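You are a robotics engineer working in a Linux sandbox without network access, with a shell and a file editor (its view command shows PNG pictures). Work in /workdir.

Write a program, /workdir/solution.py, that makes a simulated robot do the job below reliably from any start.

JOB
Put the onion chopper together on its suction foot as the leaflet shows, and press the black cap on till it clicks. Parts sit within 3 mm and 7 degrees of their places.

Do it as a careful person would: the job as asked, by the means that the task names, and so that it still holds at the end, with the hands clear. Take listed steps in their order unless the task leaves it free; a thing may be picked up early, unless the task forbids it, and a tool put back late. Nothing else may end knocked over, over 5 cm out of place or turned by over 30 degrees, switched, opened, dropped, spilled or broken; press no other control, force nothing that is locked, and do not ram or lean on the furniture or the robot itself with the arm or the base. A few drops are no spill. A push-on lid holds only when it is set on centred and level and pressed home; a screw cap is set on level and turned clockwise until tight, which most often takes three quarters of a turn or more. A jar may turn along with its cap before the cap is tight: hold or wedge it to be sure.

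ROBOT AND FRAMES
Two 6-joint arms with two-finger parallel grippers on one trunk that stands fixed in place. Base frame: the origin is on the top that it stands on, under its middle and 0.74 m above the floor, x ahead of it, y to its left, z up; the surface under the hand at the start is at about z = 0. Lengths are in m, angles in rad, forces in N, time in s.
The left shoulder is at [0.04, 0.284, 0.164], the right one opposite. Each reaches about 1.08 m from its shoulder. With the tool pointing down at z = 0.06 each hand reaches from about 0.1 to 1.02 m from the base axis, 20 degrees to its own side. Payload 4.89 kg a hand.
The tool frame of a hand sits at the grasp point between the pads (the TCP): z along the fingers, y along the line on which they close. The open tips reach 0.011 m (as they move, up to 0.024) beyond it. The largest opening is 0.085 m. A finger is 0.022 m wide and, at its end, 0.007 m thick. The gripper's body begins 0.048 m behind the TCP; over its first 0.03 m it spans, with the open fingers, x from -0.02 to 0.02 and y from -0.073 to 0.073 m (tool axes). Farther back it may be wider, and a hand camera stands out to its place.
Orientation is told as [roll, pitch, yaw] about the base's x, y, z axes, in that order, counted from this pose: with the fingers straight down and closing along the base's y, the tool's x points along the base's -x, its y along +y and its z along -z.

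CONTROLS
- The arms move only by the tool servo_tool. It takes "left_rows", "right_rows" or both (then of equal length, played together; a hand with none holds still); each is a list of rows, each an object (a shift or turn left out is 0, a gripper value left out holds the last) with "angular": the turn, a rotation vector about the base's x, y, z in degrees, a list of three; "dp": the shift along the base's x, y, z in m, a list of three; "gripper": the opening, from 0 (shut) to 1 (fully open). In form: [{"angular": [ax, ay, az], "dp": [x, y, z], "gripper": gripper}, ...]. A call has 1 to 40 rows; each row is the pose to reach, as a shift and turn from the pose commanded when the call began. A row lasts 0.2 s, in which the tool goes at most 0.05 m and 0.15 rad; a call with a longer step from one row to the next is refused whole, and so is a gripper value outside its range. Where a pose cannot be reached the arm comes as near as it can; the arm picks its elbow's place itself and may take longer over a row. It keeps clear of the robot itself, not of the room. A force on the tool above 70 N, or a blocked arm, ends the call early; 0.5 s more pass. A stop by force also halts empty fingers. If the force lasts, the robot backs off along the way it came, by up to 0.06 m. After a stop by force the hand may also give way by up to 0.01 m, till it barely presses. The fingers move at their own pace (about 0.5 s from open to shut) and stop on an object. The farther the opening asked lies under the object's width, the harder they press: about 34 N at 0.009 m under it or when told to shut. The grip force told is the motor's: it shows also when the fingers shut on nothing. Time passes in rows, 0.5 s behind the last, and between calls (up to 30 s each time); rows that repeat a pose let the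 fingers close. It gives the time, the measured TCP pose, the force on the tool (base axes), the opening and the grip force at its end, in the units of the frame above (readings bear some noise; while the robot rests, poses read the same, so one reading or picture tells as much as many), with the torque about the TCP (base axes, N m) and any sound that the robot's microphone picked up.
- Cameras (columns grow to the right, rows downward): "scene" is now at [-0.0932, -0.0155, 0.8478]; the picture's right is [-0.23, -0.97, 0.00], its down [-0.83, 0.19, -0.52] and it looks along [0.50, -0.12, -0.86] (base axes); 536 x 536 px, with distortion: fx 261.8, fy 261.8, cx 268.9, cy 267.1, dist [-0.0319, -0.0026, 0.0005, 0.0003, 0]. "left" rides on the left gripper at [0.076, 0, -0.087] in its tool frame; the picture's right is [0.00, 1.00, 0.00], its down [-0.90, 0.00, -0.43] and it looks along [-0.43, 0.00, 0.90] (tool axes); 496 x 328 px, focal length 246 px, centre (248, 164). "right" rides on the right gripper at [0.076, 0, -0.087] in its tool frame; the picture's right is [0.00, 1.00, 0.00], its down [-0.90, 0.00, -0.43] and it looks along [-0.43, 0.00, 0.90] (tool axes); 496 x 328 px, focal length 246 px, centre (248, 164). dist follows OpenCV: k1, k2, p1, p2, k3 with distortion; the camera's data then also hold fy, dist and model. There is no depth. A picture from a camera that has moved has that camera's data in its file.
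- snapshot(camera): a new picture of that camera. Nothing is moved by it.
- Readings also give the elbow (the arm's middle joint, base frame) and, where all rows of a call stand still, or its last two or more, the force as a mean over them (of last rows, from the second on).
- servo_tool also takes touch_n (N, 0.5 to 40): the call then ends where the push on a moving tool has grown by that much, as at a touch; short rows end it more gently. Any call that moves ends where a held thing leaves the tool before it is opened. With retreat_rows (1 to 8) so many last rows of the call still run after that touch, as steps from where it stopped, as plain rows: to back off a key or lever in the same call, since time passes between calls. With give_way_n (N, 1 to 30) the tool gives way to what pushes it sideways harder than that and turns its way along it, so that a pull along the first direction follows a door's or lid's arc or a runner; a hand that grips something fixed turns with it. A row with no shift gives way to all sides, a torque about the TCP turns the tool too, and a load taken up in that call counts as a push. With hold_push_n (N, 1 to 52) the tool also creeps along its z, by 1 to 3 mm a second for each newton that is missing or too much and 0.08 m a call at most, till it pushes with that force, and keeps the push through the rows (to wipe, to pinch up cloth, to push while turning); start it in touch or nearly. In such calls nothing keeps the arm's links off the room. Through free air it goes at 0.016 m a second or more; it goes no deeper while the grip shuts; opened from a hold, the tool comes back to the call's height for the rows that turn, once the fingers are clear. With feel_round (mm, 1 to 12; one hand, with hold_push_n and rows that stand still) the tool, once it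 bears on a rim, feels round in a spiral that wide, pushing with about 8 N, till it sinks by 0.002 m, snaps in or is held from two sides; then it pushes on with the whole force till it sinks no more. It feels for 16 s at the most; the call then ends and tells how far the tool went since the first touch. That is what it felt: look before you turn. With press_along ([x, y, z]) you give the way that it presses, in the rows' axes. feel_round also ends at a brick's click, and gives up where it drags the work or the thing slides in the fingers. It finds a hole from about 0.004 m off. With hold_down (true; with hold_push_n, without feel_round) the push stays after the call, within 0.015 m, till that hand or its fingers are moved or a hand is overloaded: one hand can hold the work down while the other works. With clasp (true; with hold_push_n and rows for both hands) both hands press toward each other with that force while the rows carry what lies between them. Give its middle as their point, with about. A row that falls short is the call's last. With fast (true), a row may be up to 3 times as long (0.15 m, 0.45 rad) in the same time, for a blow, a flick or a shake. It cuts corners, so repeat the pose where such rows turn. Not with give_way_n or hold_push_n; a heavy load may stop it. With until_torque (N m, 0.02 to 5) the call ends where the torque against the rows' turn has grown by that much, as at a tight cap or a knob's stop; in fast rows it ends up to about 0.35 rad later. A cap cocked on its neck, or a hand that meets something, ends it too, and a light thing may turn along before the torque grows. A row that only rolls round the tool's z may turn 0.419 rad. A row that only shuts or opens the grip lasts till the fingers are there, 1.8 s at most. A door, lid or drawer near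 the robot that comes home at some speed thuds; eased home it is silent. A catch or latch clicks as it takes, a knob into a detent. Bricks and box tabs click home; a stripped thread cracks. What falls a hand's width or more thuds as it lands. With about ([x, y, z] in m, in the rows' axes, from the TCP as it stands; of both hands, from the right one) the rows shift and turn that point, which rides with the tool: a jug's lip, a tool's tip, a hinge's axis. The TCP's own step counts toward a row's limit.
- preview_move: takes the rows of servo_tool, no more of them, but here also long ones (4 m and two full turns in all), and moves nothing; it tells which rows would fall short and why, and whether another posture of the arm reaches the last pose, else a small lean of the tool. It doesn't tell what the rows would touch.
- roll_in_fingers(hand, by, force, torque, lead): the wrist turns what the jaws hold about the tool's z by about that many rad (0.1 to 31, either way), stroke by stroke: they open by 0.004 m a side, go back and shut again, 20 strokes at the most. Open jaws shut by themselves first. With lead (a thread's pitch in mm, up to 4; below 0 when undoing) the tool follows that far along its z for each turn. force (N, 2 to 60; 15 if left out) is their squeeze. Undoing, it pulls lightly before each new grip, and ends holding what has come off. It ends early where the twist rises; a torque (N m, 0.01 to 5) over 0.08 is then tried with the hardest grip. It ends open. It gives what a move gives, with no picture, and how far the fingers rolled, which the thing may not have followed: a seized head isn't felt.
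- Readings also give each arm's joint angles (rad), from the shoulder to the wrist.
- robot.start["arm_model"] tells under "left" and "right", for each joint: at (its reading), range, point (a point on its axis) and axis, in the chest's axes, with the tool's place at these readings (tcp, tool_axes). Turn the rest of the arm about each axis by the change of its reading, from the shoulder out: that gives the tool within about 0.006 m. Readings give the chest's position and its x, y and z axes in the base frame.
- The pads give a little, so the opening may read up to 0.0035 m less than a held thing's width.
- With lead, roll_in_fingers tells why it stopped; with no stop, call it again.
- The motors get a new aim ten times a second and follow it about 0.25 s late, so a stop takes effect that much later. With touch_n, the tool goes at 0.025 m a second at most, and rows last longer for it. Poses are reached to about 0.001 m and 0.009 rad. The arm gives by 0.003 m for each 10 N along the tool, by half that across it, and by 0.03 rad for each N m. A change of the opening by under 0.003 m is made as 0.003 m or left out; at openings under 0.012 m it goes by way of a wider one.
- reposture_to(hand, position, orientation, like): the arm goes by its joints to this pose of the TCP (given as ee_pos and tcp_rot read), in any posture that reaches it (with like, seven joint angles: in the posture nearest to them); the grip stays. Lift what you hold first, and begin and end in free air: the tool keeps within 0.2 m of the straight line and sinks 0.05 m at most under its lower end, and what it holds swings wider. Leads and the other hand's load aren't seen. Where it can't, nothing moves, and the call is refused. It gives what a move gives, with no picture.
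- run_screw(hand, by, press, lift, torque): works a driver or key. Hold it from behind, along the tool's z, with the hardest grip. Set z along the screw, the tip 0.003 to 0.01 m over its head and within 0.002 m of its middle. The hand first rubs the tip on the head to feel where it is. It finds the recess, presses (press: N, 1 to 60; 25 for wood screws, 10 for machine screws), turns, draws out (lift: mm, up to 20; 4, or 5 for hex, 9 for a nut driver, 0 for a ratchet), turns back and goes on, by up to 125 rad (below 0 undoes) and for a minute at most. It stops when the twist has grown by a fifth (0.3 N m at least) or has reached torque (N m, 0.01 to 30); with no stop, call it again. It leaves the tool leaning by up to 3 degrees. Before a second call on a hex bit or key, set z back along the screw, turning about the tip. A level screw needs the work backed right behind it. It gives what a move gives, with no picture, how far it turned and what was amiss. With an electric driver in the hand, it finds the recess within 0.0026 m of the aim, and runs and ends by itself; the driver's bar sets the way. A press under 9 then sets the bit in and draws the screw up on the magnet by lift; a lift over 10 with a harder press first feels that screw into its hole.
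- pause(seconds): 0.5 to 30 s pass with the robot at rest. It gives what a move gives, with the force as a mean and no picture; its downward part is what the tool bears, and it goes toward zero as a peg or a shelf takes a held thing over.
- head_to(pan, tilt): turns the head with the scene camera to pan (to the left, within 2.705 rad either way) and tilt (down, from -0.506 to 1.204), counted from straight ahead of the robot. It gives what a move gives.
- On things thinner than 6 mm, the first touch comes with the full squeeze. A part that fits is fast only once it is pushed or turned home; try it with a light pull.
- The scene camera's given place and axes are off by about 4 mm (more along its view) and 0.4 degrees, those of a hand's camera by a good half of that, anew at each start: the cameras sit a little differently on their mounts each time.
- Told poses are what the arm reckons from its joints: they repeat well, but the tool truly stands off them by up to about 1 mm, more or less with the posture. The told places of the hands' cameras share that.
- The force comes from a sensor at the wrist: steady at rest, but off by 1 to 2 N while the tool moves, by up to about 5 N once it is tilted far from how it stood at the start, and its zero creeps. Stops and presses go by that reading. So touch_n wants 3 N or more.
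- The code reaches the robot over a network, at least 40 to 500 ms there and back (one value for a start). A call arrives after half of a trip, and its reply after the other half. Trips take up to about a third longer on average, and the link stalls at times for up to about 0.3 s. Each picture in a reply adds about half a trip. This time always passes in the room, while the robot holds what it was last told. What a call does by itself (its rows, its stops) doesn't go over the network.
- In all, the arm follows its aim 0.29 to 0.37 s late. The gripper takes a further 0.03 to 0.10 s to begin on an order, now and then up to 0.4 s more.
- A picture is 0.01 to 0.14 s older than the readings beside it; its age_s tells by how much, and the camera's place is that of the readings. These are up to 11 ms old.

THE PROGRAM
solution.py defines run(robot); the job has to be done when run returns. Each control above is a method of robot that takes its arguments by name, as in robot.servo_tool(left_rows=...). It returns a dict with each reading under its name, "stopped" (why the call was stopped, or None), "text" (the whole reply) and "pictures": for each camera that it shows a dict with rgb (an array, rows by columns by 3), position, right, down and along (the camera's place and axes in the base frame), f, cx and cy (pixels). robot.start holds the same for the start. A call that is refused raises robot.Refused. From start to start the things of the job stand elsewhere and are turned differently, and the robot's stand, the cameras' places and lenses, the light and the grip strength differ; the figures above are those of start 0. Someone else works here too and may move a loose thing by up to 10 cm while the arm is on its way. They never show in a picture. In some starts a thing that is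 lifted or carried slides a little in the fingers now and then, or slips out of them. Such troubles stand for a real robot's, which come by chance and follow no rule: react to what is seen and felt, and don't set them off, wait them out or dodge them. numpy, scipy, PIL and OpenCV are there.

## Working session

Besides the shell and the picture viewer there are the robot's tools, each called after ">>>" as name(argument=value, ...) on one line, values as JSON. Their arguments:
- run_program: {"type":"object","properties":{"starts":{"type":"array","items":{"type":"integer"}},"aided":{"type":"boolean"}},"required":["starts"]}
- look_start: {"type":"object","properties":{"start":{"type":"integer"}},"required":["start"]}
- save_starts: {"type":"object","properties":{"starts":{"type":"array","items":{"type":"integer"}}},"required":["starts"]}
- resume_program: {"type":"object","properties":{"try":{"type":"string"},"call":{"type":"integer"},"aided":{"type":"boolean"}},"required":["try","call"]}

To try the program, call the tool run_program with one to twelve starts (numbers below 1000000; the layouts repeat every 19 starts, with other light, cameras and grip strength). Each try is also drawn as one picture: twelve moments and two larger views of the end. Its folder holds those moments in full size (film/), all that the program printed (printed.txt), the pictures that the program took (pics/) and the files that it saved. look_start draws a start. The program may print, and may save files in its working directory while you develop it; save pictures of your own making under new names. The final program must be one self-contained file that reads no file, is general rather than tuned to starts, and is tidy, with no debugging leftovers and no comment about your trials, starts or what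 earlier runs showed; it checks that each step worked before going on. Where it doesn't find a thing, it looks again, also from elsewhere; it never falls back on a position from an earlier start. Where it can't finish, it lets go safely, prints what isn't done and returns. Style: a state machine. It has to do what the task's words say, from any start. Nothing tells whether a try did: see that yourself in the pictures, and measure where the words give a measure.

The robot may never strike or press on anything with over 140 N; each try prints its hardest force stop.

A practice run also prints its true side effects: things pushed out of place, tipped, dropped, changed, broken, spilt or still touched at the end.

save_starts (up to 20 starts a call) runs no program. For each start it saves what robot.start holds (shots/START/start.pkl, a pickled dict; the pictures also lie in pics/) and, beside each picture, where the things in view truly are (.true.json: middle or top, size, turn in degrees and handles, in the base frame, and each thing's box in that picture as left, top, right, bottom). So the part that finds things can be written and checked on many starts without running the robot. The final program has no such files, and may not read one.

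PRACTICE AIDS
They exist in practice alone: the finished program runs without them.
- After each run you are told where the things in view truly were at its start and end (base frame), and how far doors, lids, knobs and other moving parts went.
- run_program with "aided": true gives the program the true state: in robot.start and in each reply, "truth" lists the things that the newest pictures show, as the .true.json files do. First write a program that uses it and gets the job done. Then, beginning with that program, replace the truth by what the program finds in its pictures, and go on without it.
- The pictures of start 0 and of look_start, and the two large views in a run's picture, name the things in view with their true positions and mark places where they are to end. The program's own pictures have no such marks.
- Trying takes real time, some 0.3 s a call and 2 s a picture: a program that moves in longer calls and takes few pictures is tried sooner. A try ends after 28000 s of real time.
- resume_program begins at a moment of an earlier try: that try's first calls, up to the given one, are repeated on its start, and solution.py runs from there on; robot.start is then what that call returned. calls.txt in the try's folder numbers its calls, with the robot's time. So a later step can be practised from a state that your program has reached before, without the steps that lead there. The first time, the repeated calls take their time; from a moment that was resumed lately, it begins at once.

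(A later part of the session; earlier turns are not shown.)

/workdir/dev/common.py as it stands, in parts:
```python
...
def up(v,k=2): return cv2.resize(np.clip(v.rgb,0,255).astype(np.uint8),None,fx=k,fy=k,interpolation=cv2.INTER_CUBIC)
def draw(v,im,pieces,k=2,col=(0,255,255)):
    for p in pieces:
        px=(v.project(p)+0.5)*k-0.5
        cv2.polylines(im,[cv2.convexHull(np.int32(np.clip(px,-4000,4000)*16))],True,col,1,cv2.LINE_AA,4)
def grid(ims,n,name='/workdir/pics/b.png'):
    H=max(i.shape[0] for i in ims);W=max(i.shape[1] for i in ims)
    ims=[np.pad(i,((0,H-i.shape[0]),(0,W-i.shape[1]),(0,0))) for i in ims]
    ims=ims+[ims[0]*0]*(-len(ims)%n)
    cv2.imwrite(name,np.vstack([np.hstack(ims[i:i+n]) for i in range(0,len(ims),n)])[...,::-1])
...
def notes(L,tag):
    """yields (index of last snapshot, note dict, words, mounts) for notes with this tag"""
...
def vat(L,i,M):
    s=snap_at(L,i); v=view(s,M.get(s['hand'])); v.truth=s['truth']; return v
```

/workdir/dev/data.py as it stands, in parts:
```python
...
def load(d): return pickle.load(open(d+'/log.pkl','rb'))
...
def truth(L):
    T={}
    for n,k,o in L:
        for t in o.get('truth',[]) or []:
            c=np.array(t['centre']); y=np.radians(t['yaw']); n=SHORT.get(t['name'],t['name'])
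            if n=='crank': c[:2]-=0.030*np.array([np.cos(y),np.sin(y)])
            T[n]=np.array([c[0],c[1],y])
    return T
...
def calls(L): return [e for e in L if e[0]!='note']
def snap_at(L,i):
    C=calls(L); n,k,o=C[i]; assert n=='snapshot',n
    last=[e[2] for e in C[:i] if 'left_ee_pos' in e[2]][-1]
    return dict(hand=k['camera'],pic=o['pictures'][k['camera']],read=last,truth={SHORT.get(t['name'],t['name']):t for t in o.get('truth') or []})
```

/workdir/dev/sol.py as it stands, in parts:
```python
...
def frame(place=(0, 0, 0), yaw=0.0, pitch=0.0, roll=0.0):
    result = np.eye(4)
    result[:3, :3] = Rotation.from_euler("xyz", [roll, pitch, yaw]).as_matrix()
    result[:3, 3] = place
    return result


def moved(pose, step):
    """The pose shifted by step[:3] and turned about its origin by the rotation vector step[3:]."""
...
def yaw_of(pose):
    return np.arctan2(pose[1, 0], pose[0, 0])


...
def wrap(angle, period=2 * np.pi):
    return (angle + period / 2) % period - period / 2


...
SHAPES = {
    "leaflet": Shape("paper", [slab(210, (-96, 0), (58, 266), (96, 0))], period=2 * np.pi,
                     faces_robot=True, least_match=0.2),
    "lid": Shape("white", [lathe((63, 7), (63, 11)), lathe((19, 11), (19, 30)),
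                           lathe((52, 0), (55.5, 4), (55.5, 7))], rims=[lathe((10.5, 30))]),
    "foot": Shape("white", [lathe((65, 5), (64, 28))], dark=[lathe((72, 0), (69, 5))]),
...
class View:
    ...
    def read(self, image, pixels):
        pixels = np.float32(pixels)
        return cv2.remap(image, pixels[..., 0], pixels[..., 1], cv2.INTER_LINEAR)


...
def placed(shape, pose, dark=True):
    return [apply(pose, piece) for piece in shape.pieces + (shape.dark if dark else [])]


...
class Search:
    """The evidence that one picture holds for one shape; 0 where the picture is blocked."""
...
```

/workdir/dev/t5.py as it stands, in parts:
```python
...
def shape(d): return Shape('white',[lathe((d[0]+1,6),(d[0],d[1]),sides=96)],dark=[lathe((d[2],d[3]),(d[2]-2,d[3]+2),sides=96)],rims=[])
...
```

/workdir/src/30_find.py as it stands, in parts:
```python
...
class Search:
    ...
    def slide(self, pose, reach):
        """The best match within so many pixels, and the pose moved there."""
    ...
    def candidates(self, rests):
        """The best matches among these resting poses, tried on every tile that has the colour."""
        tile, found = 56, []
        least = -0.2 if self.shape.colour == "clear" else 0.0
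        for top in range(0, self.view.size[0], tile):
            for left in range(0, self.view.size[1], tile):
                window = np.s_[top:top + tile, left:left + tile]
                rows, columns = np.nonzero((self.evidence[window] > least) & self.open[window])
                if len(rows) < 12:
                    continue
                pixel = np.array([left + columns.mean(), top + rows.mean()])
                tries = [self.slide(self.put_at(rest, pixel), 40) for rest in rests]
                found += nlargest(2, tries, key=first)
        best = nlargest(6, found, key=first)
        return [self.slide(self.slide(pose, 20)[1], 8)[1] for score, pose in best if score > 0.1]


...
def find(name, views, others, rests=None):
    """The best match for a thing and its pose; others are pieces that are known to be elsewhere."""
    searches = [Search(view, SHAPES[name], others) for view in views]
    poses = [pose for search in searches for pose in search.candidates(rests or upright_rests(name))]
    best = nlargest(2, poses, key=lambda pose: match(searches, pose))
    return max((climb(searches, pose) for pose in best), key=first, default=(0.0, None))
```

```bash
cd /workdir; grep -A30 'locate crank' runs/027_start123/log.txt | cut -c1-120 | head -18; grep 'shaft' runs/027_start123/log.txt | cut -c1-100; cd dev; cat > t30.py <<'E'
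from common import *
for r in ('027_start123','026_start109','025_start95','026_start107'):
    L=load('/workdir/runs/'+r); C=calls(L)
    i=[i for i,k,w,M in notes(L,'hold') if w[2]=='crank'][-1]
    hand=snap_at(L,i)['hand']; print(r,hand)
    for j in range(i,i+8):
        n,k,o=C[j]
        if n=='preview_move': continue
        t={x['name']:x for x in o.get('truth') or []}
        print(' ',j,n,np.degrees(o[hand+'_tcp_rot']).round(1) if hand+'_tcp_rot' in o else '',o.get(hand+'_ee_pos'),o.get(hand+'_grip_width'),o.get(hand+'_ft_torque'),t.get('crank',{}).get('yaw'),t.get('square spindle',{}).get('yaw'))
E
python3 t30.py
```

```text
277   locate crank 4 0.86 [65.2 -195.1 22.0] 0.00 true [66.0 -195.0 22.0] 0
277 INSPECT -> APPROACH cpu 8.2
279 APPROACH -> AIM crank left [0.037 -0.184 0.026] lean 0.00 twist 1.01 55 True cpu 0.5
280   find crank 1 0.40 [55.6 -194.9 -0.0] 0.00
280   bestfit crank 0.44 [1.2 3.0 0.0 0.0 0.0 -6.0] -20.96 80.00
280 AIM -> APPROACH cpu 0.3
282 APPROACH -> AIM crank left [0.058 -0.192 0.026] lean 0.00 twist 0.99 55 True cpu 0.1
283   find crank 1 0.61 [38.7 -183.7 -0.0] 0.00
283   bestfit crank 0.97 [-1.1 -0.5 0.0 0.0 0.0 1.1] -21.57 80.00
283 AIM -> APPROACH cpu 0.3
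285 APPROACH -> AIM crank left [0.037 -0.184 0.026] lean 0.00 twist 1.01 55 True cpu 0.1
286   find crank 1 0.40 [55.6 -195.2 0.0] 0.00
286   bestfit crank 0.38 [-0.1 2.0 0.0 0.0 0.0 -3.2] -18.17 80.00
286 AIM -> APPROACH cpu 0.2
288 APPROACH -> AIM crank left [0.056 -0.193 0.026] lean 0.00 twist 1.04 55 True cpu 0.1
289   find crank 1 0.42 [56.4 -188.2 -0.0] 0.00
289   bestfit crank 0.96 [-18.5 -5.6 0.0 0.0 0.0 7.0] -21.59 80.00
289 AIM -> GRIP cpu 0.3
123   bestfit shaft 0.75 [0.1 0.4 0.0 0.0 0.0 -8.5] -8.63 80.00
145   bestfit shaft 0.75 [-0.2 0.2 0.0 0.0 0.0 -1.4] -10.03 80.00
171   bestfit shaft 0.83 [-1.1 0.2 0.0 0.0 0.0 -0.6] -10.59 80.00
192   bestfit shaft 0.65 [-0.9 0.3 0.0 0.0 0.0 0.4] -10.15 80.00
229   bestfit shaft 0.62 [-0.5 0.2 0.0 0.0 0.0 1.2] -8.91 80.00
308   bestfit shaft 0.63 [0.2 0.4 0.0 0.0 0.0 -2.6] -2.61 86.00
027_start123 left
  296 snapshot  None None None -99.0 80.0
  297 servo_tool [  0.2  -0.3 -99. ] [0.3688, -0.05, 0.1762] 0.0289 [0.11, -0.07, 0.0] -99.0 80.0
  298 servo_tool [  0.2  -0.3 -99. ] [0.3689, -0.0503, 0.1445] 0.0289 [0.06, -0.05, 0.03] -99.0 80.0
  299 servo_tool [ -0.4  -0.1 -90. ] [0.369, -0.0501, 0.1456] 0.0289 [0.03, -0.02, 0.01] -90.0 87.0
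  300 servo_tool [ -0.4  -0.1 -90. ] [0.369, -0.0501, 0.1456] 0.0428 [0.01, -0.01, 0.02] -94.0 86.0
  301 servo_tool [ -0.1   0.2 -90. ] [0.369, -0.0499, 0.2] 0.0428 [-0.03, -0.07, 0.0] -94.0 86.0
  302 servo_tool [ -0.1   0.2 -90. ] [0.369, -0.0499, 0.2] 0.0852 [0.02, -0.08, 0.0] -94.0 86.0
026_start109 right
  265 snapshot  None None None -95.0 -1.0
  266 servo_tool [  0.2   0.  -95.3] [0.3692, -0.0499, 0.176] 0.0288 [0.0, -0.1, 0.0] -95.0 -1.0
  267 servo_tool [  0.2  -0.1 -95.3] [0.3696, -0.0496, 0.1448] 0.0288 [0.05, -0.05, 0.01] -95.0 -5.0
  268 servo_tool [  0.2   0.  -90.1] [0.3696, -0.0503, 0.1457] 0.0288 [0.02, -0.02, 0.02] -90.0 -3.0
  269 servo_tool [  0.2   0.  -90.1] [0.3686, -0.0503, 0.1456] 0.0427 [-0.03, -0.01, 0.02] -93.0 -3.0
  270 servo_tool [  0.2   0.  -90.1] [0.3687, -0.05, 0.2001] 0.0427 [0.06, -0.03, -0.01] -93.0 -3.0
  271 servo_tool [  0.2   0.  -90.1] [0.3687, -0.0499, 0.2] 0.0852 [0.04, -0.05, -0.01] -93.0 -3.0
025_start95 right
  236 snapshot  None None None -93.0 0.0
  237 servo_tool [-0.3 17.1 88.7] [0.3689, -0.1446, 0.1787] 0.0288 [0.17, 0.11, -0.01] -93.0 0.0
  238 servo_tool [ 0.  17.3 88.8] [0.3698, -0.1446, 0.1465] 0.0288 [0.19, 0.03, 0.01] -93.0 -3.0
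  239 servo_tool [ 0.  17.3 89.8] [0.3689, -0.1445, 0.1473] 0.0288 [0.23, 0.13, -0.02] -92.0 -3.0
  240 servo_tool [ 0.  17.3 89.8] [0.369, -0.1445, 0.1473] 0.0428 [0.2, 0.13, -0.02] -93.0 -3.0
  241 servo_tool [ 0.  17.2 89.8] [0.3686, -0.1446, 0.2003] 0.0428 [0.2, 0.11, -0.03] -93.0 -3.0
  242 servo_tool [ 0.  17.3 89.8] [0.3686, -0.1446, 0.2002] 0.0852 [0.21, 0.08, -0.01] -93.0 -3.0
026_start107 left
  274 snapshot  None None None -95.0 176.0
  275 servo_tool [ 0.   0.1 85.7] [0.2701, -0.0995, 0.1767] 0.0288 [0.03, -0.03, 0.01] -94.0 176.0
  276 servo_tool [ 0.   0.1 85.7] [0.2699, -0.099, 0.1447] 0.0288 [0.17, -0.02, 0.01] -94.0 176.0
  277 servo_tool [ 0.   0.1 90.1] [0.2697, -0.0992, 0.1459] 0.0288 [0.05, 0.05, -0.01] -90.0 178.0
  278 servo_tool [ 0.   0.1 90.1] [0.2697, -0.0992, 0.1459] 0.0435 [0.06, 0.0, 0.0] -92.0 178.0
  279 servo_tool [ 0.   0.1 90.1] [0.2698, -0.0994, 0.2001] 0.0435 [-0.05, 0.09, -0.01] -92.0 178.0
  280 servo_tool [ 0.   0.1 90.1] [0.2698, -0.0994, 0.2] 0.0853 [-0.01, 0.09, -0.01] -92.0 178.0
```

```bash
cd /workdir/dev; cat > t31.py <<'E'
from common import *
L=load('/workdir/runs/027_start123'); ims=[]
for i,k,w,M in notes(L,'bestfit'):
    if w[0] in('280','283'):
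        v=vat(L,i,M); im=up(v,2); draw(v,im,placed(SHAPES['crank'],k['pose'])); s=Search(v,SHAPES['crank'],[])
        im2=cv2.resize(np.uint8(np.dstack([s.evidence*255+128]*3)),None,fx=2,fy=2); ims+=[im,im2]
grid(ims,2)
E
python3 t31.py
```

```text
(no output)
```

View /workdir/pics/b.png

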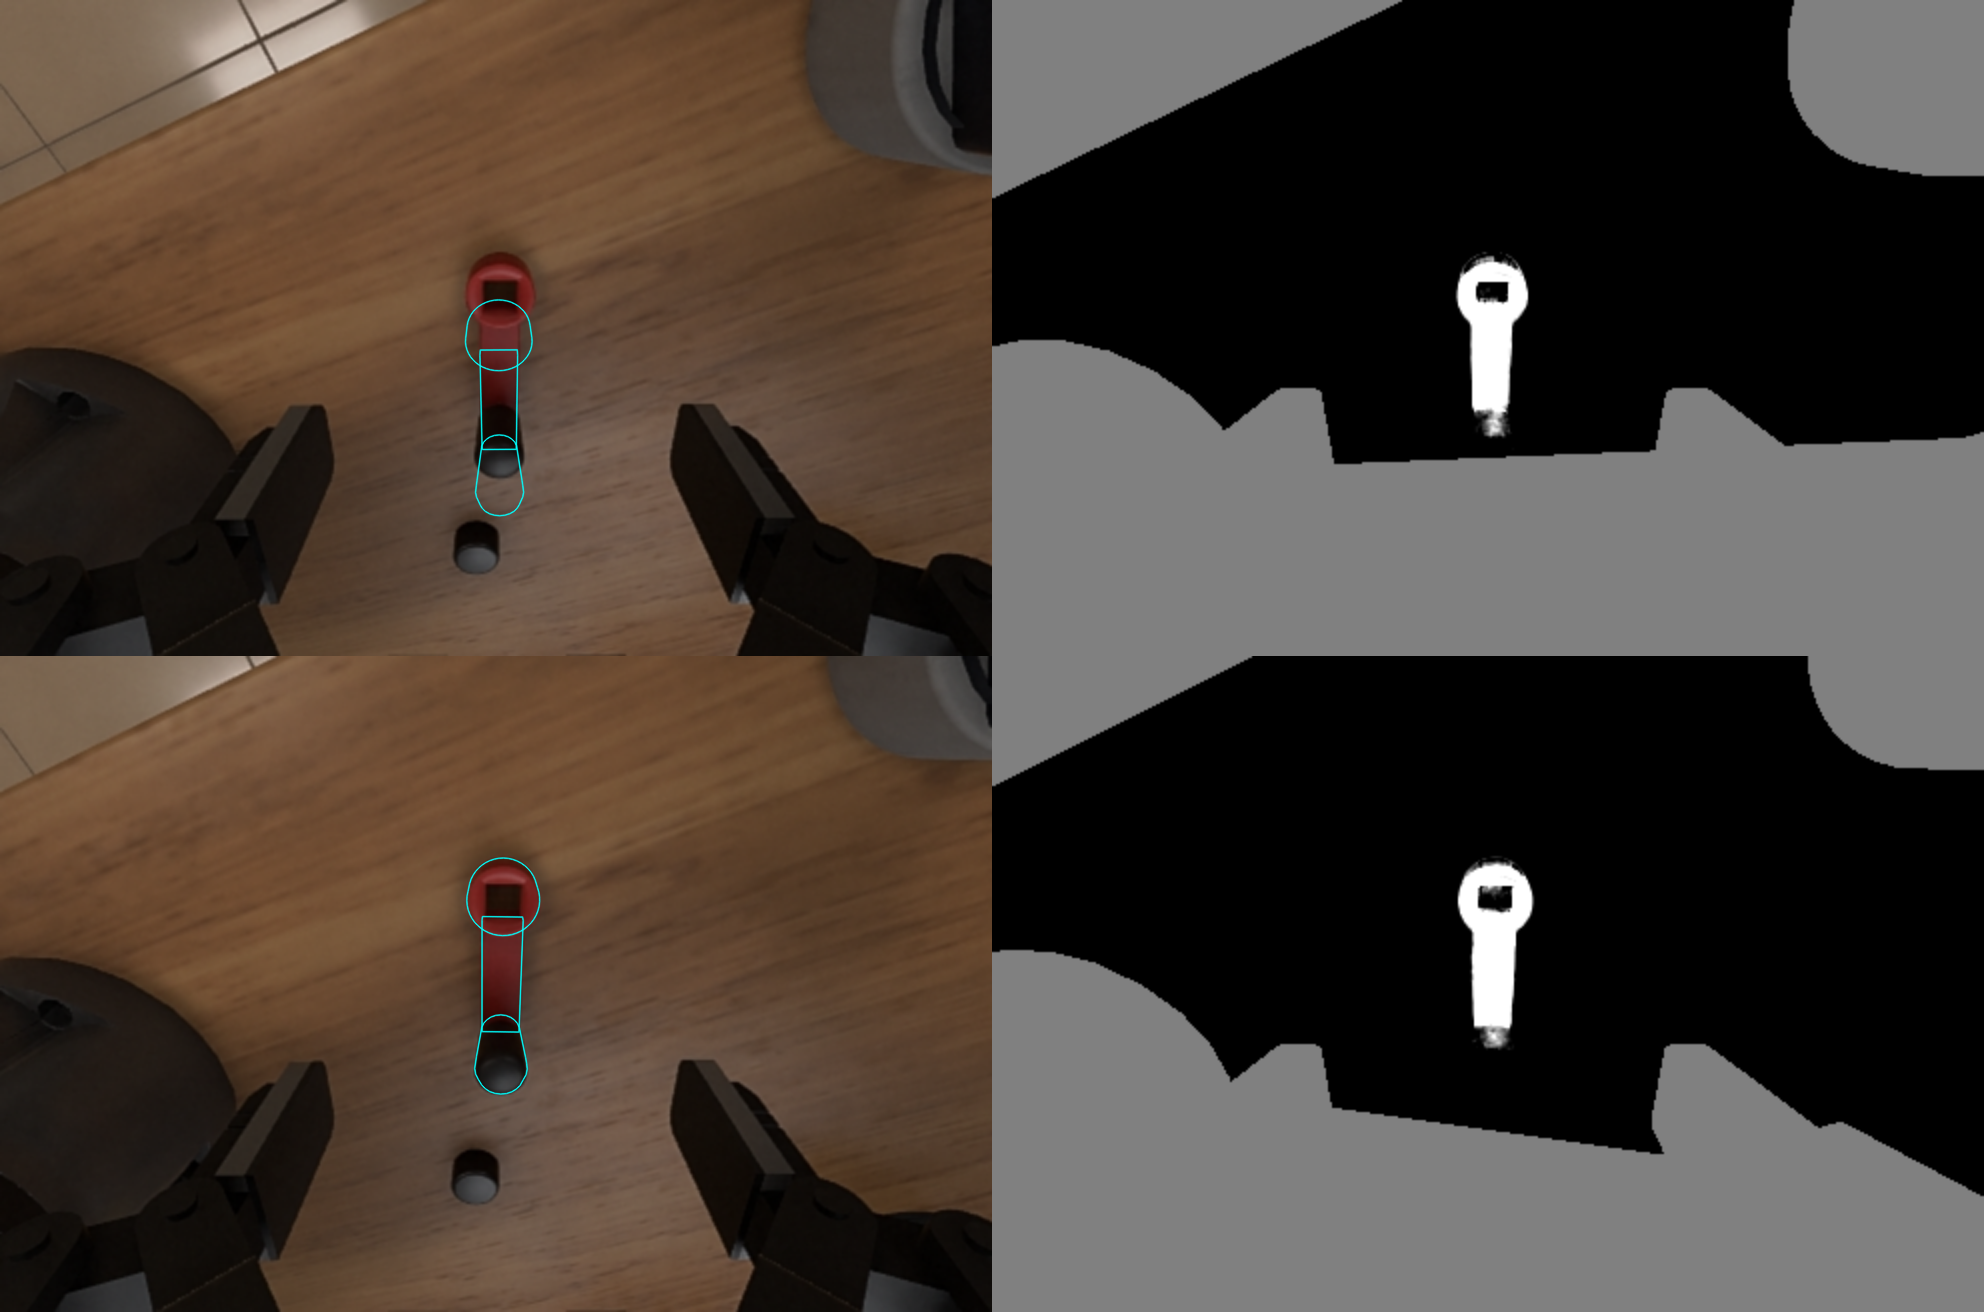

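```bash
cd /workdir/dev; cat > t32.py <<'E'
from common import *
from multiprocessing import Pool
def tpose(n,t):
    c=SHAPES[n].corners; m=(c.min(0)+c.max(0))/2
    return frame(t['centre'],np.radians(t['yaw']))@frame(-m)
def one(d):
    L=load(d); out=[]
    for i,k,w,M in notes(L,'find'):
        name=w[2]
        if w[3]!='1' or name not in('crank','green','orange','spindle'): continue
        v=vat(L,i,M); t=v.truth.get(name)
        if not t or t['tilt']>1 or t['centre'][2]>SHAPES[name].height/2+0.002: continue
        others=[p for n,tt in v.truth.items() if n!=name and n in SHAPES and n!='leaflet' and tt['tilt']<2 for p in placed(SHAPES[n],tpose(n,tt))]
        tp=tpose(name,t); s,p=find(name,[v],others)
        if p is None: p=np.eye(4)
        out.append((name,d.split('/')[-1],w[0],s,np.linalg.norm(p[:2,3]-tp[:2,3])*1000,abs(np.degrees(wrap(yaw_of(p)-yaw_of(tp),SHAPES[name].period)))))
    return out
if __name__=='__main__':
    R=sum(Pool(2).map(one,sorted(sum([glob.glob('/workdir/runs/'+p) for p in sys.argv[1:]],[]))),[])
    for n in ('crank','green','orange','spindle'):
        q=np.array([r[3:] for r in R if r[0]==n]); print(n,len(q),'score min %.2f med %.2f'%(q[:,0].min(),np.median(q[:,0])),'err med %.1f %.1f'%tuple(np.median(q[:,1:],0)))
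    for r in R:
        if r[4]>3.5 or r[5]>6: print(r[:3],np.round(r[3:],2))
E
time python3 t32.py '018_*' '019_*' '020_*' '02[4-7]_*'; cd ..; python3 - <<'E'
def sub(f,a,b):
    f='src/'+f; s=open(f).read(); assert s.count(a)==1,(f,a,s.count(a)); open(f,'w').write(s.replace(a,b))
sub('30_find.py','''        best = nlargest(6, found, key=first)
        return [self.slide(self.slide(pose, 20)[1], 8)[1] for score, pose in best if score > 0.1]
''','''        return [self.sharpen(pose) for score, pose in nlargest(6, found, key=first) if score > 0.1]

    def sharpen(self, pose):
        """The best match close to this pose, which was drawn for another pixel and for a rough turn."""
        turns = (0, -0.1, 0.1) if self.shape.period >= np.pi else (0,)
        pose = max((self.slide(moved(pose, (0, 0, 0, 0, 0, turn)), 30) for turn in turns), key=first)[1]
        return self.slide(pose, 8)[1]
''')
E
cd dev; time python3 t32.py '018_*' '019_*' '020_*' '02[4-7]_*'
```

```text
crank 104 score min 0.40 med 0.63 err med 1.4 0.8
green 83 score min 0.67 med 0.72 err med 0.9 0.3
orange 83 score min 0.50 med 0.65 err med 1.2 0.3
spindle 73 score min 0.48 med 0.67 err med 1.2 7.9
('spindle', '018_start42', '92') [0.71 1.79 8.67]
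('spindle', '018_start43', '89') [0.69 1.03 9.77]
('spindle', '018_start44', '91') [0.7  1.26 7.45]
('spindle', '018_start47', '94') [ 0.63  0.49 13.21]
('spindle', '018_start48', '92') [ 0.65  0.84 14.3 ]
('spindle', '018_start49', '169') [ 0.63  1.25 13.62]
('spindle', '018_start50', '119') [0.67 1.32 6.53]
('spindle', '019_start52', '84') [ 0.65  0.48 11.77]
('spindle', '019_start53', '88') [ 0.69  1.9  15.99]
('spindle', '019_start56', '83') [0.66 0.96 9.39]
('crank', '019_start56', '510') [0.46 4.29 2.08]
('spindle', '020_start57', '83') [0.69 1.69 6.15]
('spindle', '020_start59', '87') [ 0.63  1.81 22.  ]
('crank', '020_start59', '239') [0.59 3.81 0.46]
('spindle', '020_start63', '123') [ 0.67  2.85 11.15]
('spindle', '020_start64', '83') [ 0.54  0.52 13.3 ]
('spindle', '020_start69', '83') [0.63 1.82 7.45]
('spindle', '020_start71', '115') [0.64 0.37 6.23]
('spindle', '020_start72', '96') [0.54 0.77 9.93]
('spindle', '020_start75', '84') [0.69 1.2  7.63]
('spindle', '024_start81', '83') [ 0.48  0.92 12.22]
('spindle', '024_start82', '86') [0.7  1.74 8.46]
('spindle', '024_start83', '87') [ 0.67  1.   27.14]
('spindle', '024_start86', '83') [0.69 1.73 6.91]
('crank', '024_start86', '227') [0.6  3.82 1.  ]
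('spindle', '024_start87', '87') [0.61 1.23 7.62]
('spindle', '024_start88', '83') [ 0.7   1.74 12.07]
('spindle', '024_start90', '84') [0.67 1.61 9.  ]
('spindle', '025_start91', '86') [ 0.66  1.28 17.  ]
('spindle', '025_start92', '83') [ 0.64  1.36 12.77]
('spindle', '025_start95', '82') [0.71 1.   8.71]
('spindle', '025_start97', '88') [0.65 1.68 8.24]
('spindle', '025_start98', '86') [0.67 0.98 9.  ]
('spindle', '025_start99', '84') [ 0.65  1.87 18.63]
('spindle', '026_start100', '83') [ 0.68  0.94 15.08]
('spindle', '026_start102', '87') [ 0.67  1.55 11.14]
('spindle', '026_start105', '83') [ 0.68  0.91 19.01]
('spindle', '026_start107', '88') [0.68 0.64 8.46]
('spindle', '026_start109', '127') [0.54 1.29 9.  ]
('spindle', '026_start110', '88') [ 0.65  1.2  15.24]
('spindle', '026_start111', '83') [0.65 2.21 7.31]
('spindle', '027_start113', '83') [ 0.59  0.73 11.14]
('crank', '027_start113', '231') [0.53 4.19 0.49]
('spindle', '027_start116', '87') [ 0.69  1.04 18.3 ]
('spindle', '027_start117', '87') [0.73 0.41 8.08]
('spindle', '027_start118', '84') [ 0.67  1.14 11.32]
('spindle', '027_start119', '83') [0.65 0.98 9.45]
('spindle', '027_start120', '87') [ 0.56  1.51 11.15]
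('spindle', '027_start121', '88') [ 0.66  1.47 24.39]
('spindle', '027_start123', '83') [0.59 0.51 7.85]
('crank', '027_start123', '280') [ 0.4  20.86  7.  ]
('crank', '027_start123', '286') [ 0.4  21.02  7.  ]
('crank', '027_start123', '289') [ 0.42 18.86  6.54]
crank 104 score min 0.49 med 0.62 err med 1.5 0.5
green 83 score min 0.67 med 0.72 err med 0.9 0.4
orange 83 score min 0.50 med 0.65 err med 1.2 0.3
spindle 73 score min 0.48 med 0.67 err med 1.2 7.9
('spindle', '018_start42', '92') [0.71 1.79 8.67]
('spindle', '018_start43', '89') [0.69 1.03 9.77]
('spindle', '018_start44', '91') [0.7  1.26 7.45]
('spindle', '018_start47', '94') [ 0.63  0.49 13.21]
('spindle', '018_start48', '92') [ 0.65  0.84 14.3 ]
('spindle', '018_start49', '169') [ 0.63  1.25 13.62]
('spindle', '018_start50', '119') [0.67 1.32 6.53]
('spindle', '019_start52', '84') [ 0.65  0.48 11.77]
('spindle', '019_start53', '88') [ 0.69  1.9  15.99]
('spindle', '019_start56', '83') [0.66 0.96 9.39]
('crank', '019_start56', '510') [0.51 3.62 0.73]
('spindle', '020_start57', '83') [0.69 1.69 6.15]
('spindle', '020_start59', '87') [ 0.63  1.81 22.  ]
('crank', '020_start59', '239') [0.59 3.81 0.46]
('spindle', '020_start63', '123') [ 0.67  2.85 11.15]
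('spindle', '020_start64', '83') [ 0.54  0.52 13.3 ]
('spindle', '020_start69', '83') [0.63 1.82 7.45]
('spindle', '020_start71', '115') [0.64 0.37 6.23]
('spindle', '020_start72', '96') [0.54 0.77 9.93]
('spindle', '020_start75', '84') [0.69 1.2  7.63]
('spindle', '024_start81', '83') [ 0.48  0.92 12.22]
('spindle', '024_start82', '86') [0.7  1.74 8.46]
('spindle', '024_start83', '87') [ 0.67  1.   27.14]
('spindle', '024_start86', '83') [0.69 1.73 6.91]
('crank', '024_start86', '227') [0.6  3.82 1.  ]
('spindle', '024_start87', '87') [0.61 1.23 7.62]
('spindle', '024_start88', '83') [ 0.7   1.74 12.07]
('spindle', '024_start90', '84') [0.67 1.61 9.  ]
('spindle', '025_start91', '86') [ 0.66  1.28 17.  ]
('spindle', '025_start92', '83') [ 0.64  1.36 12.77]
('spindle', '025_start95', '82') [0.71 1.   8.71]
('spindle', '025_start97', '88') [0.65 1.68 8.24]
('spindle', '025_start98', '86') [0.67 0.98 9.  ]
('spindle', '025_start99', '84') [ 0.65  1.87 18.63]
('spindle', '026_start100', '83') [ 0.68  0.94 15.08]
('spindle', '026_start102', '87') [ 0.67  1.55 11.14]
('crank', '026_start104', '240') [0.58 3.6  2.27]
('spindle', '026_start105', '83') [ 0.68  0.91 19.01]
('spindle', '026_start107', '88') [0.68 0.64 8.46]
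('spindle', '026_start109', '127') [0.54 1.29 9.  ]
('spindle', '026_start110', '88') [ 0.65  1.2  15.24]
('spindle', '026_start111', '83') [0.65 2.21 7.31]
('spindle', '027_start113', '83') [ 0.59  0.73 11.14]
('spindle', '027_start116', '87') [ 0.69  1.04 18.3 ]
('spindle', '027_start117', '87') [0.73 0.41 8.08]
('spindle', '027_start118', '84') [ 0.67  1.14 11.32]
('spindle', '027_start119', '83') [0.65 0.98 9.45]
('spindle', '027_start120', '87') [ 0.56  1.51 11.15]
('spindle', '027_start121', '88') [ 0.66  1.47 24.39]
('spindle', '027_start123', '83') [0.59 0.51 7.85]
real	0m25.969s
user	0m48.234s
sys	0m1.586s

real	0m27.283s
user	0m51.608s
sys	0m0.985s
```

```bash
cd /workdir; ls; ls bak; wc -l src/*.py; cat src/70_task.py
```

```text
bak
dev
pics
runs
shots
solution.py
src
start0
v3
v3b
v4a
v4b
v5a
v5b
v5c
  166 src/10_shapes.py
  165 src/20_vision.py
  164 src/30_find.py
  192 src/40_fit.py
  225 src/50_arms.py
  227 src/60_plan.py
  397 src/70_task.py
 1536 total


# ---------------------------------------------------------------------------------------------
# The state machine
# ---------------------------------------------------------------------------------------------

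MOST_TRIES = 15         # for one part
HOVER = 0.09            # height over the grasp from which a part is measured
CARRY_HEIGHT = 0.05     # of a part's underside

# What is tried, as (shift, shift, turn), while a part does not go on.
ROUND_NUDGES = [(0, 0, 0)] + [(radius * np.cos(way), radius * np.sin(way), 0)
                              for radius, offset in ((0.0017, 0), (0.003, 0.5), (0.0045, 0))
                              for way in (np.array([0, 3, 2, 5, 4, 1]) + offset) * np.pi / 3]
TURN_NUDGES = [(0, 0, np.radians(turn)) for turn in (0, 4, -4, 8, -8, 12, -12, 16, -16, 20, -20)]
SQUARE_NUDGES = TURN_NUDGES[:3] + ROUND_NUDGES[7:13] + TURN_NUDGES[3:]


class State(Enum):
    SURVEY = auto()
    CALIBRATE = auto()
    INSPECT = auto()
    APPROACH = auto()
    AIM = auto()
    GRIP = auto()
    CARRY = auto()
    THREAD = auto()
    PRESS = auto()
    RELEASE = auto()
    CHECK = auto()
    SET_DOWN = auto()
    RECOVER = auto()
    FINISH = auto()
    END = auto()


class Assembly:
    """Each state is the method of its name, and returns the next state.

    At the start:     SURVEY > CALIBRATE
    For each part:    APPROACH > AIM > GRIP > CARRY > THREAD > (PRESS) > RELEASE > CHECK
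    To grip it anew:  SET_DOWN > APPROACH
    After a setback:  RECOVER > SURVEY > INSPECT > APPROACH
    At the end:       FINISH
    """

    def __init__(self, robot):
        self.arms = Arms(robot)
        self.scene = Scene(robot.start)
        self.todo = list(STEPS)
        self.hand = "left"          # the one at work; the other is parked
        self.grasp = None
        self.seat = None
        self.tries = 0
        self.lost_at = None         # where the hand was at the last setback
        self.spoiled = []           # (hand, tool) of the grasps at this part that did not work

    def run(self):
        state = State.SURVEY
        while state is not State.END:
            try:
                state = getattr(self, state.name.lower())()
            except (Setback, self.arms.robot.Refused) as trouble:
                print(f"{state.name} ({self.step.name if self.todo else 'end'}): {trouble}")
                self.tries += 1
                if state in (State.AIM, State.GRIP):
                    self.spoiled.append((self.hand, self.grasp.tool_at(self.scene.poses[self.step.name])))
                state = State.END if state is State.FINISH else State.RECOVER
        names = ", ".join(step.name for step in self.todo)
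        print(f"Not done: fitting the {names}." if self.todo else "The chopper is together and the cap has clicked.")

    @property
    def step(self):
        return self.todo[0]

    @property
    def fixed(self):
        """The things whose places are settled."""
        calibrated = len(self.scene.foot) == len(HANDS)
        return ["leaflet", "foot", *STEP_NAMES[:len(STEPS) - len(self.todo)]] if calibrated else []

    # Getting about

    @property
    def solid(self):
        """The working hand, with the part that it holds."""
        if self.arms.held_width:
            return loaded_hand(self.arms.held_width, self.step.name, self.grasp.hold)
        return empty_hand(round(self.arms.opening(self.hand), 3))

    def travel(self, goal, *beyond):
        """Goes to the goal clear of all things, if it and the poses beyond it are in reach."""
        arms, hand, scene = self.arms, self.hand, self.scene
        solid, things = self.solid, scene.points(scene.poses)
        for ground_gap in (CARRY_HEIGHT if arms.held_width else 0.17, 0.27):
            way = route(hand, arms.aim[hand], goal, solid, things, scene.around[hand], ground_gap)
            if way and arms.reaches(hand, way[::-1 - len(way) // 32][::-1] + list(beyond)):
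                if not arms.follow(hand, way):
                    raise Setback(f"the {hand} arm was held up on its way")
                return True
        return False

    def park(self, hand):
        if np.linalg.norm(self.arms.tool(hand)[:3, 3] - parking_pose(hand)[:3, 3]) > 0.02:
            self.hand = hand
            if not self.travel(parking_pose(hand)):
                raise Setback(f"the {hand} arm finds no way back")
            self.scene.note_robot(other_than(hand), robot_pieces(self.arms.reading, [hand]))

    def work_with(self, hand):
        self.park(other_than(hand))
        self.hand = hand

    def look_from(self, poses):
        return [self.arms.look(self.hand) for pose in poses if self.travel(pose)]

    # Finding things

    def survey(self):
        """Finds all that is not fixed; looks from further places if a thing is missing or setbacks mount up."""
        scene, fixed, views = self.scene, self.fixed, []
        for hand in HANDS:
            self.arms.rise(hand, 0.33)
        for outlooks in OUTLOOKS:
            for hand in (self.hand, other_than(self.hand)):
                self.work_with(hand)
                views += self.look_from([tool_frame((x, SIDE[hand] * y, 0.39), SIDE[hand] * yaw, pitch)
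                                         for x, y, yaw, pitch in outlooks])
            known = list(fixed)
            for name in [name for name in SHAPES if name not in fixed]:
                fallen = fixed and name == self.step.name
                score, pose = find(name, views, scene.pieces(known), all_rests(name) if fallen else None)
                if score > SHAPES[name].least_match:
                    scene.poses[name] = pose
                    known.append(name)
            if len(known) == len(SHAPES) and self.tries < MOST_TRIES / 3:
                break
        missing = {"leaflet", "foot"} - set(known)
        if missing:
            raise Setback("not found: " + ", ".join(sorted(missing)))
        return State.INSPECT if fixed else State.CALIBRATE

    def calibrate(self):
        """Each hand looks at the foot from all round, which tells the foot's place and how its camera sits."""
        scene = self.scene
        for hand in (self.hand, other_than(self.hand)):
            self.work_with(hand)
            place = scene.poses["foot"][:3, 3]
            heading = wrist_of(hand, tool_frame(place))[1]
            views = self.look_from([tool_frame(place + height * UP, heading + turn) for height, turn in
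                                    ((0.25, -1.57), (0.15, -1.57), (0.15, 0), (0.15, 1.57), (0.25, 1.57))])
            if len(views) < 3:
                raise Setback("the foot is out of reach")
            others = scene.pieces(scene.all_but("foot"))
            agreement, mount, foot = calibrate(views, SHAPES["foot"], scene.poses["foot"], others)
            if agreement < 0.5:
                raise Setback("the foot's outline does not fit")
            self.arms.mount[hand] = mount
            scene.foot[hand] = scene.poses["foot"] = foot
        return State.APPROACH

    def look_round(self, place):
        """Pictures of a place from close by and from several sides."""
        things, views = self.scene.points(self.scene.poses), []
        own_top = SHAPES["foot"].height + max(SHAPES[self.step.name].height, 0.032)
        top = things[np.linalg.norm(things[:, :2] - place, axis=1) < 0.1, 2].max(initial=own_top)
        over = tool_frame((*place, top + 0.06))
        for hand in sorted(HANDS, key=lambda hand: abs(wrist_of(hand, over)[0] - 0.45)):
            if len(views) < 3:
                self.work_with(hand)
                heading = wrist_of(hand, over)[1] + 0.3 * np.sin(self.tries)
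                views += self.look_from([tool_frame(over[:3, 3], heading + turn) for turn in (-2.3, -0.8, 0.8, 2.3)])
        return views

    def inspect(self):
        """Looks closely at the part after a setback: it may have tipped, or come to lie on something."""
        step, scene = self.step, self.scene
        places = [pose[:2, 3] for pose in (scene.poses.get(step.name), self.lost_at) if pose is not None]
        for place in places:
            agreement, pose = locate(step.name, self.look_round(place), scene.lookalikes(step.name))
            if agreement > SURE_AGREEMENT:
                scene.poses[step.name] = pose
                seated = np.linalg.norm(pose[:3, 3] - scene.poses["foot"][:3, 3] - step.seat * UP) < 0.005
                if seated and (step.name != "cap" or self.arms.has_clicked()):
                    self.seat = scene.poses.pop(step.name)
                    return State.CHECK
                break
        if step.name not in scene.poses:
            raise Setback("it is not found")
        return State.APPROACH

    # Picking a part up

    def approach(self):
        """Takes the cheapest grasp that is in reach, and brings the hand over the part."""
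        name = self.step.name
        self.tries += 1
        if self.tries > MOST_TRIES:
            return State.FINISH
        if name not in self.scene.poses:
            return State.SURVEY
        for leeway in (0.006, 0):
            passed = list(self.spoiled) if leeway else []
            for grasp, pose in islice(self.scene.pickups(self.step, self.scene.poses[name]), 100):
                tool = grasp.tool_at(pose)
                if all(hand != grasp.hand or abs(tool - other).max() > 0.1 for hand, other in passed):
                    passed.append((grasp.hand, tool))
                    self.work_with(grasp.hand)
                    descent = [moved(tool, (-leeway, side * leeway, z)) for z in (0.07, 0.035, 0) for side in (1, -1)]
                    if self.travel(raised(tool, HOVER), *descent):
                        self.grasp, self.scene.poses[name] = grasp, pose
                        return State.AIM
        raise Setback("there is no way to grip it")

    def aim(self):
        """Measures the part from close by; it may have been moved since it was last seen."""
        name, scene = self.step.name, self.scene
        shape, known, others = SHAPES[name], scene.poses[name], scene.pieces(scene.all_but(name))
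        view = self.arms.look(self.hand)
        if not is_standing(known):
            spread = [0.001, 0.001, 0.001, 0.01, 0.01, 0.3 * bool(shape.period)]
            if fit([view], shape, known, spread, scene.lookalikes(name), (4, 2, 1.5))[0] < LEAST_AGREEMENT:
                raise Setback("it does not lie as it did")
            return State.GRIP
        score, pose = find(name, [view], others)
        stayed = score > 0 and np.linalg.norm(pose[:3, 3] - known[:3, 3]) < 0.01
        if score < shape.least_match / (1 + stayed):
            raise Setback("it is not where it was")
        turn = wrap(yaw_of(pose) - yaw_of(known), shape.period) if shape.period else 0.0
        guess = frame(pose[:3, 3], yaw_of(known) + turn)
        agreement, scene.poses[name] = measure_standing([view], shape, guess, others)
        if not stayed or abs(turn) > (0.2 if self.step.keyed else 0.5):
            return State.APPROACH
        if agreement < LEAST_AGREEMENT:
            raise Setback("its outline does not fit")
        return State.GRIP

    def grip(self):
        """Goes down to the part and shuts the fingers; their width tells whether they have it."""
        arms, hand, grasp = self.arms, self.hand, self.grasp
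        tool = grasp.tool_at(self.scene.poses[self.step.name])
        arms.set_fingers(hand, grasp.opening)
        arms.settle(hand, raised(tool, 0.065))
        if not arms.move(hand, tool, step=0.004, touch_n=5):
            raise Setback("the fingers did not get down to it")
        arms.set_fingers(hand, 0)
        if abs(arms.opening(hand) - grasp.width) > 0.004:
            arms.set_fingers(hand, grasp.opening)
            raise Setback("the fingers did not shut to its width")
        arms.held_width = grasp.width
        del self.scene.poses[self.step.name]
        return State.CARRY if grasp.direct else State.SET_DOWN

    def has_slid(self):
        """Looks at the part in the fingers, and takes note where it no longer sits as it did."""
        grasp, name = self.grasp, self.step.name
        agreement, hold = measure_hold(self.arms.look(self.hand), name, grasp.hold)
        change = np.linalg.inv(grasp.hold) @ hold
        if lean_of(change) < (0.125 if self.step.entry == SPINDLE_TOP else 0.025):
            change = frame(change[:3, 3], yaw_of(change))
        shift, turn = np.linalg.norm(change[:3, 3] * (1, 1, 0.7)), max(lean_of(change), abs(yaw_of(change)))
        slid = agreement > SURE_AGREEMENT and (shift > 0.0027 or turn > 0.04)
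        if slid:
            grasp.hold = grasp.hold @ change
        return slid

    # Fitting it

    def carry(self):
        """Brings the part over its seat, in a turn that lets the hand follow it down."""
        step, grasp = self.step, self.grasp
        for _, self.seat in self.scene.seats(step, grasp)[:6]:
            lowest = raised(self.seat, self.scene.stopping_height(step, grasp, self.seat))
            if self.travel(grasp.tool_at(at_height(self.seat, step.entry + 0.025)), grasp.tool_at(lowest)):
                return State.THREAD
        return State.SET_DOWN

    def thread(self):
        """Lowers the part by feel; where it is held up, lifts it a little and tries close by."""
        arms, hand, grasp, step = self.arms, self.hand, self.grasp, self.step
        nudges, tried = SQUARE_NUDGES if step.keyed else ROUND_NUDGES, 0
        arms.heard = ""
        for _ in range(len(nudges) + 4):
            tried = 0 if self.has_slid() else tried
            if tried == len(nudges) or grasp.lean_at(self.seat) > MOST_LEAN_TO_FIT + 0.15:
                break
            seat = self.seat @ frame((*nudges[tried][:2], 0), nudges[tried][2])
            tool, stop = grasp.tool_at(seat), self.scene.stopping_height(step, grasp, seat)
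            arms.settle(hand, raised(tool, min(arms.tool(hand)[2, 3] - tool[2, 3], step.entry + 0.006 - step.seat)))
            arms.move(hand, raised(tool, stop), step=0.002, touch_n=10)
            short = arms.tool(hand)[2, 3] - tool[2, 3] - max(stop, 0)
            if (short < 0.007 or arms.has_clicked()) if step.name == "cap" else short < 0.004:
                self.seat = seat
                return State.PRESS if step.name == "cap" else State.RELEASE
            arms.move(hand, raised(arms.aim[hand], 0.006))
            tried += 1
        raise Setback("it does not go on")

    def press(self):
        """Presses the cap till it clicks: in the grip, and failing that with the shut fingertips."""
        arms, hand = self.arms, self.hand
        arms.servo(hand, [{}] * 15, hold_push_n=30, press_along=[0, 0, -1])
        if not arms.has_clicked():
            self.let_go()
            top = self.seat[:3, 3] + SHAPES["cap"].height * UP
            tips = tool_frame(top + fingertip_reach(0) * UP, yaw_of(arms.tool(hand) @ FINGERS_DOWN))
            arms.set_fingers(hand, 0)
            arms.settle(hand, raised(tips, 0.015))
            arms.move(hand, tips, step=0.002, touch_n=8)
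            arms.servo(hand, [{}] * 15, hold_push_n=40)
            if not arms.has_clicked():
                raise Setback("it did not click")
        return State.RELEASE

    def let_go(self):
        self.arms.set_fingers(self.hand, self.grasp.width + RELEASE_GAP)
        self.arms.rise(self.hand, 0.2)
        self.arms.set_fingers(self.hand, FULL_OPENING)

    def release(self):
        """Lets go; before that, the crank is turned with the works to where the leaflet draws it."""
        if self.step.name == "crank":
            height = self.arms.tool(self.hand)[2, 3] + 0.001
            self.seat = self.scene.foot[self.hand] @ frame(self.step.seat * UP, self.step.yaw)
            self.arms.settle(self.hand, at_height(self.grasp.tool_at(self.seat), height))
            self.scene.spindle_yaw = 0.0
        self.let_go()
        return State.CHECK

    def check(self):
        """Sees from two sides or more that the part is down in its seat, and how the spindle stands now."""
        arms, hand, scene, step = self.arms, self.hand, self.scene, self.step
        shape, foot = SHAPES[step.name], scene.foot[hand]
        seat = foot @ frame(step.seat * UP, yaw_of(self.seat))
        top = step.seat + np.vstack(shape.pieces)[:, 2].max()
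        spindle = foot @ frame(STEPS[1].seat * UP, scene.spindle_yaw)
        bare = Shape("black", shaft(min((top - STEPS[1].seat) / MM, 110)), period=np.pi / 2)
        on_spindle = step.entry == SPINDLE_TOP and step.name != "cap"
        sides = [tool_frame(foot[:3, 3] + 0.19 * UP, scene.spindle_yaw + np.pi / 8 + k * np.pi / 4) for k in range(8)]
        sides.sort(key=lambda side: abs(twist_of(hand, side) - twist_of(hand, arms.tool(hand))))
        for pair in (sides[:2], sides[2:4], sides[4:6]):
            views = self.look_from(pair)
            agreement, pose = fit(views, shape, seat, [0.002, 0.002, 0.003, 0, 0, 0.1 * bool(shape.period)],
                                  placed(bare, spindle) if on_spindle else [])
            if agreement > LEAST_AGREEMENT and np.linalg.norm(pose[:3, 3] - seat[:3, 3]) < 0.005:
                break
        else:
            raise Setback("it is not seen in its seat")
        if on_spindle:
            guesses = [spindle @ frame(yaw=turn) for turn in (0, -0.2, 0.2)]
            agreement, pose = best_fit(views, bare, guesses, [0.001, 0.001, 0, 0, 0, 0.1])
        if step.name == "spindle" or on_spindle and agreement > 0.5:
            scene.spindle_yaw += wrap(yaw_of(pose) - scene.spindle_yaw, np.pi / 2)
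        scene.poses[step.name] = seat
        self.todo.pop(0)
        self.tries, self.spoiled = 0, []
        return State.APPROACH if self.todo else State.FINISH

    # When it does not go straight

    def set_down(self):
        """Puts the held part on a free spot, where it can be gripped anew."""
        arms, hand, grasp = self.arms, self.hand, self.grasp
        for spot in islice(self.scene.free_spots(self.step, grasp, arms.tool(hand)[:3, 3]), 0, 100, 5):
            if self.travel(grasp.tool_at(raised(spot, 0.03)), grasp.tool_at(spot)):
                self.has_slid()
                arms.settle(hand, grasp.tool_at(raised(spot, 0.015)))
                arms.move(hand, grasp.tool_at(raised(spot, -0.004)), step=0.002, touch_n=5)
                self.let_go()
                self.scene.poses[self.step.name] = spot
                return State.APPROACH if is_standing(spot) else State.INSPECT
        raise Setback("there is no room to set it down")

    def recover(self):
        """Frees the hand after a setback, and starts the step afresh."""
        if self.tries > MOST_TRIES + 2:
            return State.FINISH
        if self.arms.held_width:
            return State.SET_DOWN
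        self.lost_at = self.arms.tool(self.hand)
        self.arms.rise(self.hand, 0.25)
        self.arms.set_fingers(self.hand, FULL_OPENING)
        return State.SURVEY

    def finish(self):
        """Lowers whatever is still held till it rests, and takes the hand away."""
        if self.arms.held_width:
            tool = self.arms.tool(self.hand)
            self.arms.move(self.hand, raised(tool, -self.solid.lowest(tool)), step=0.004, touch_n=5)
            self.let_go()
        self.arms.rise(self.hand, 0.25)
        self.park(self.hand)
        return State.END


def run(robot):
    Assembly(robot).run()
```

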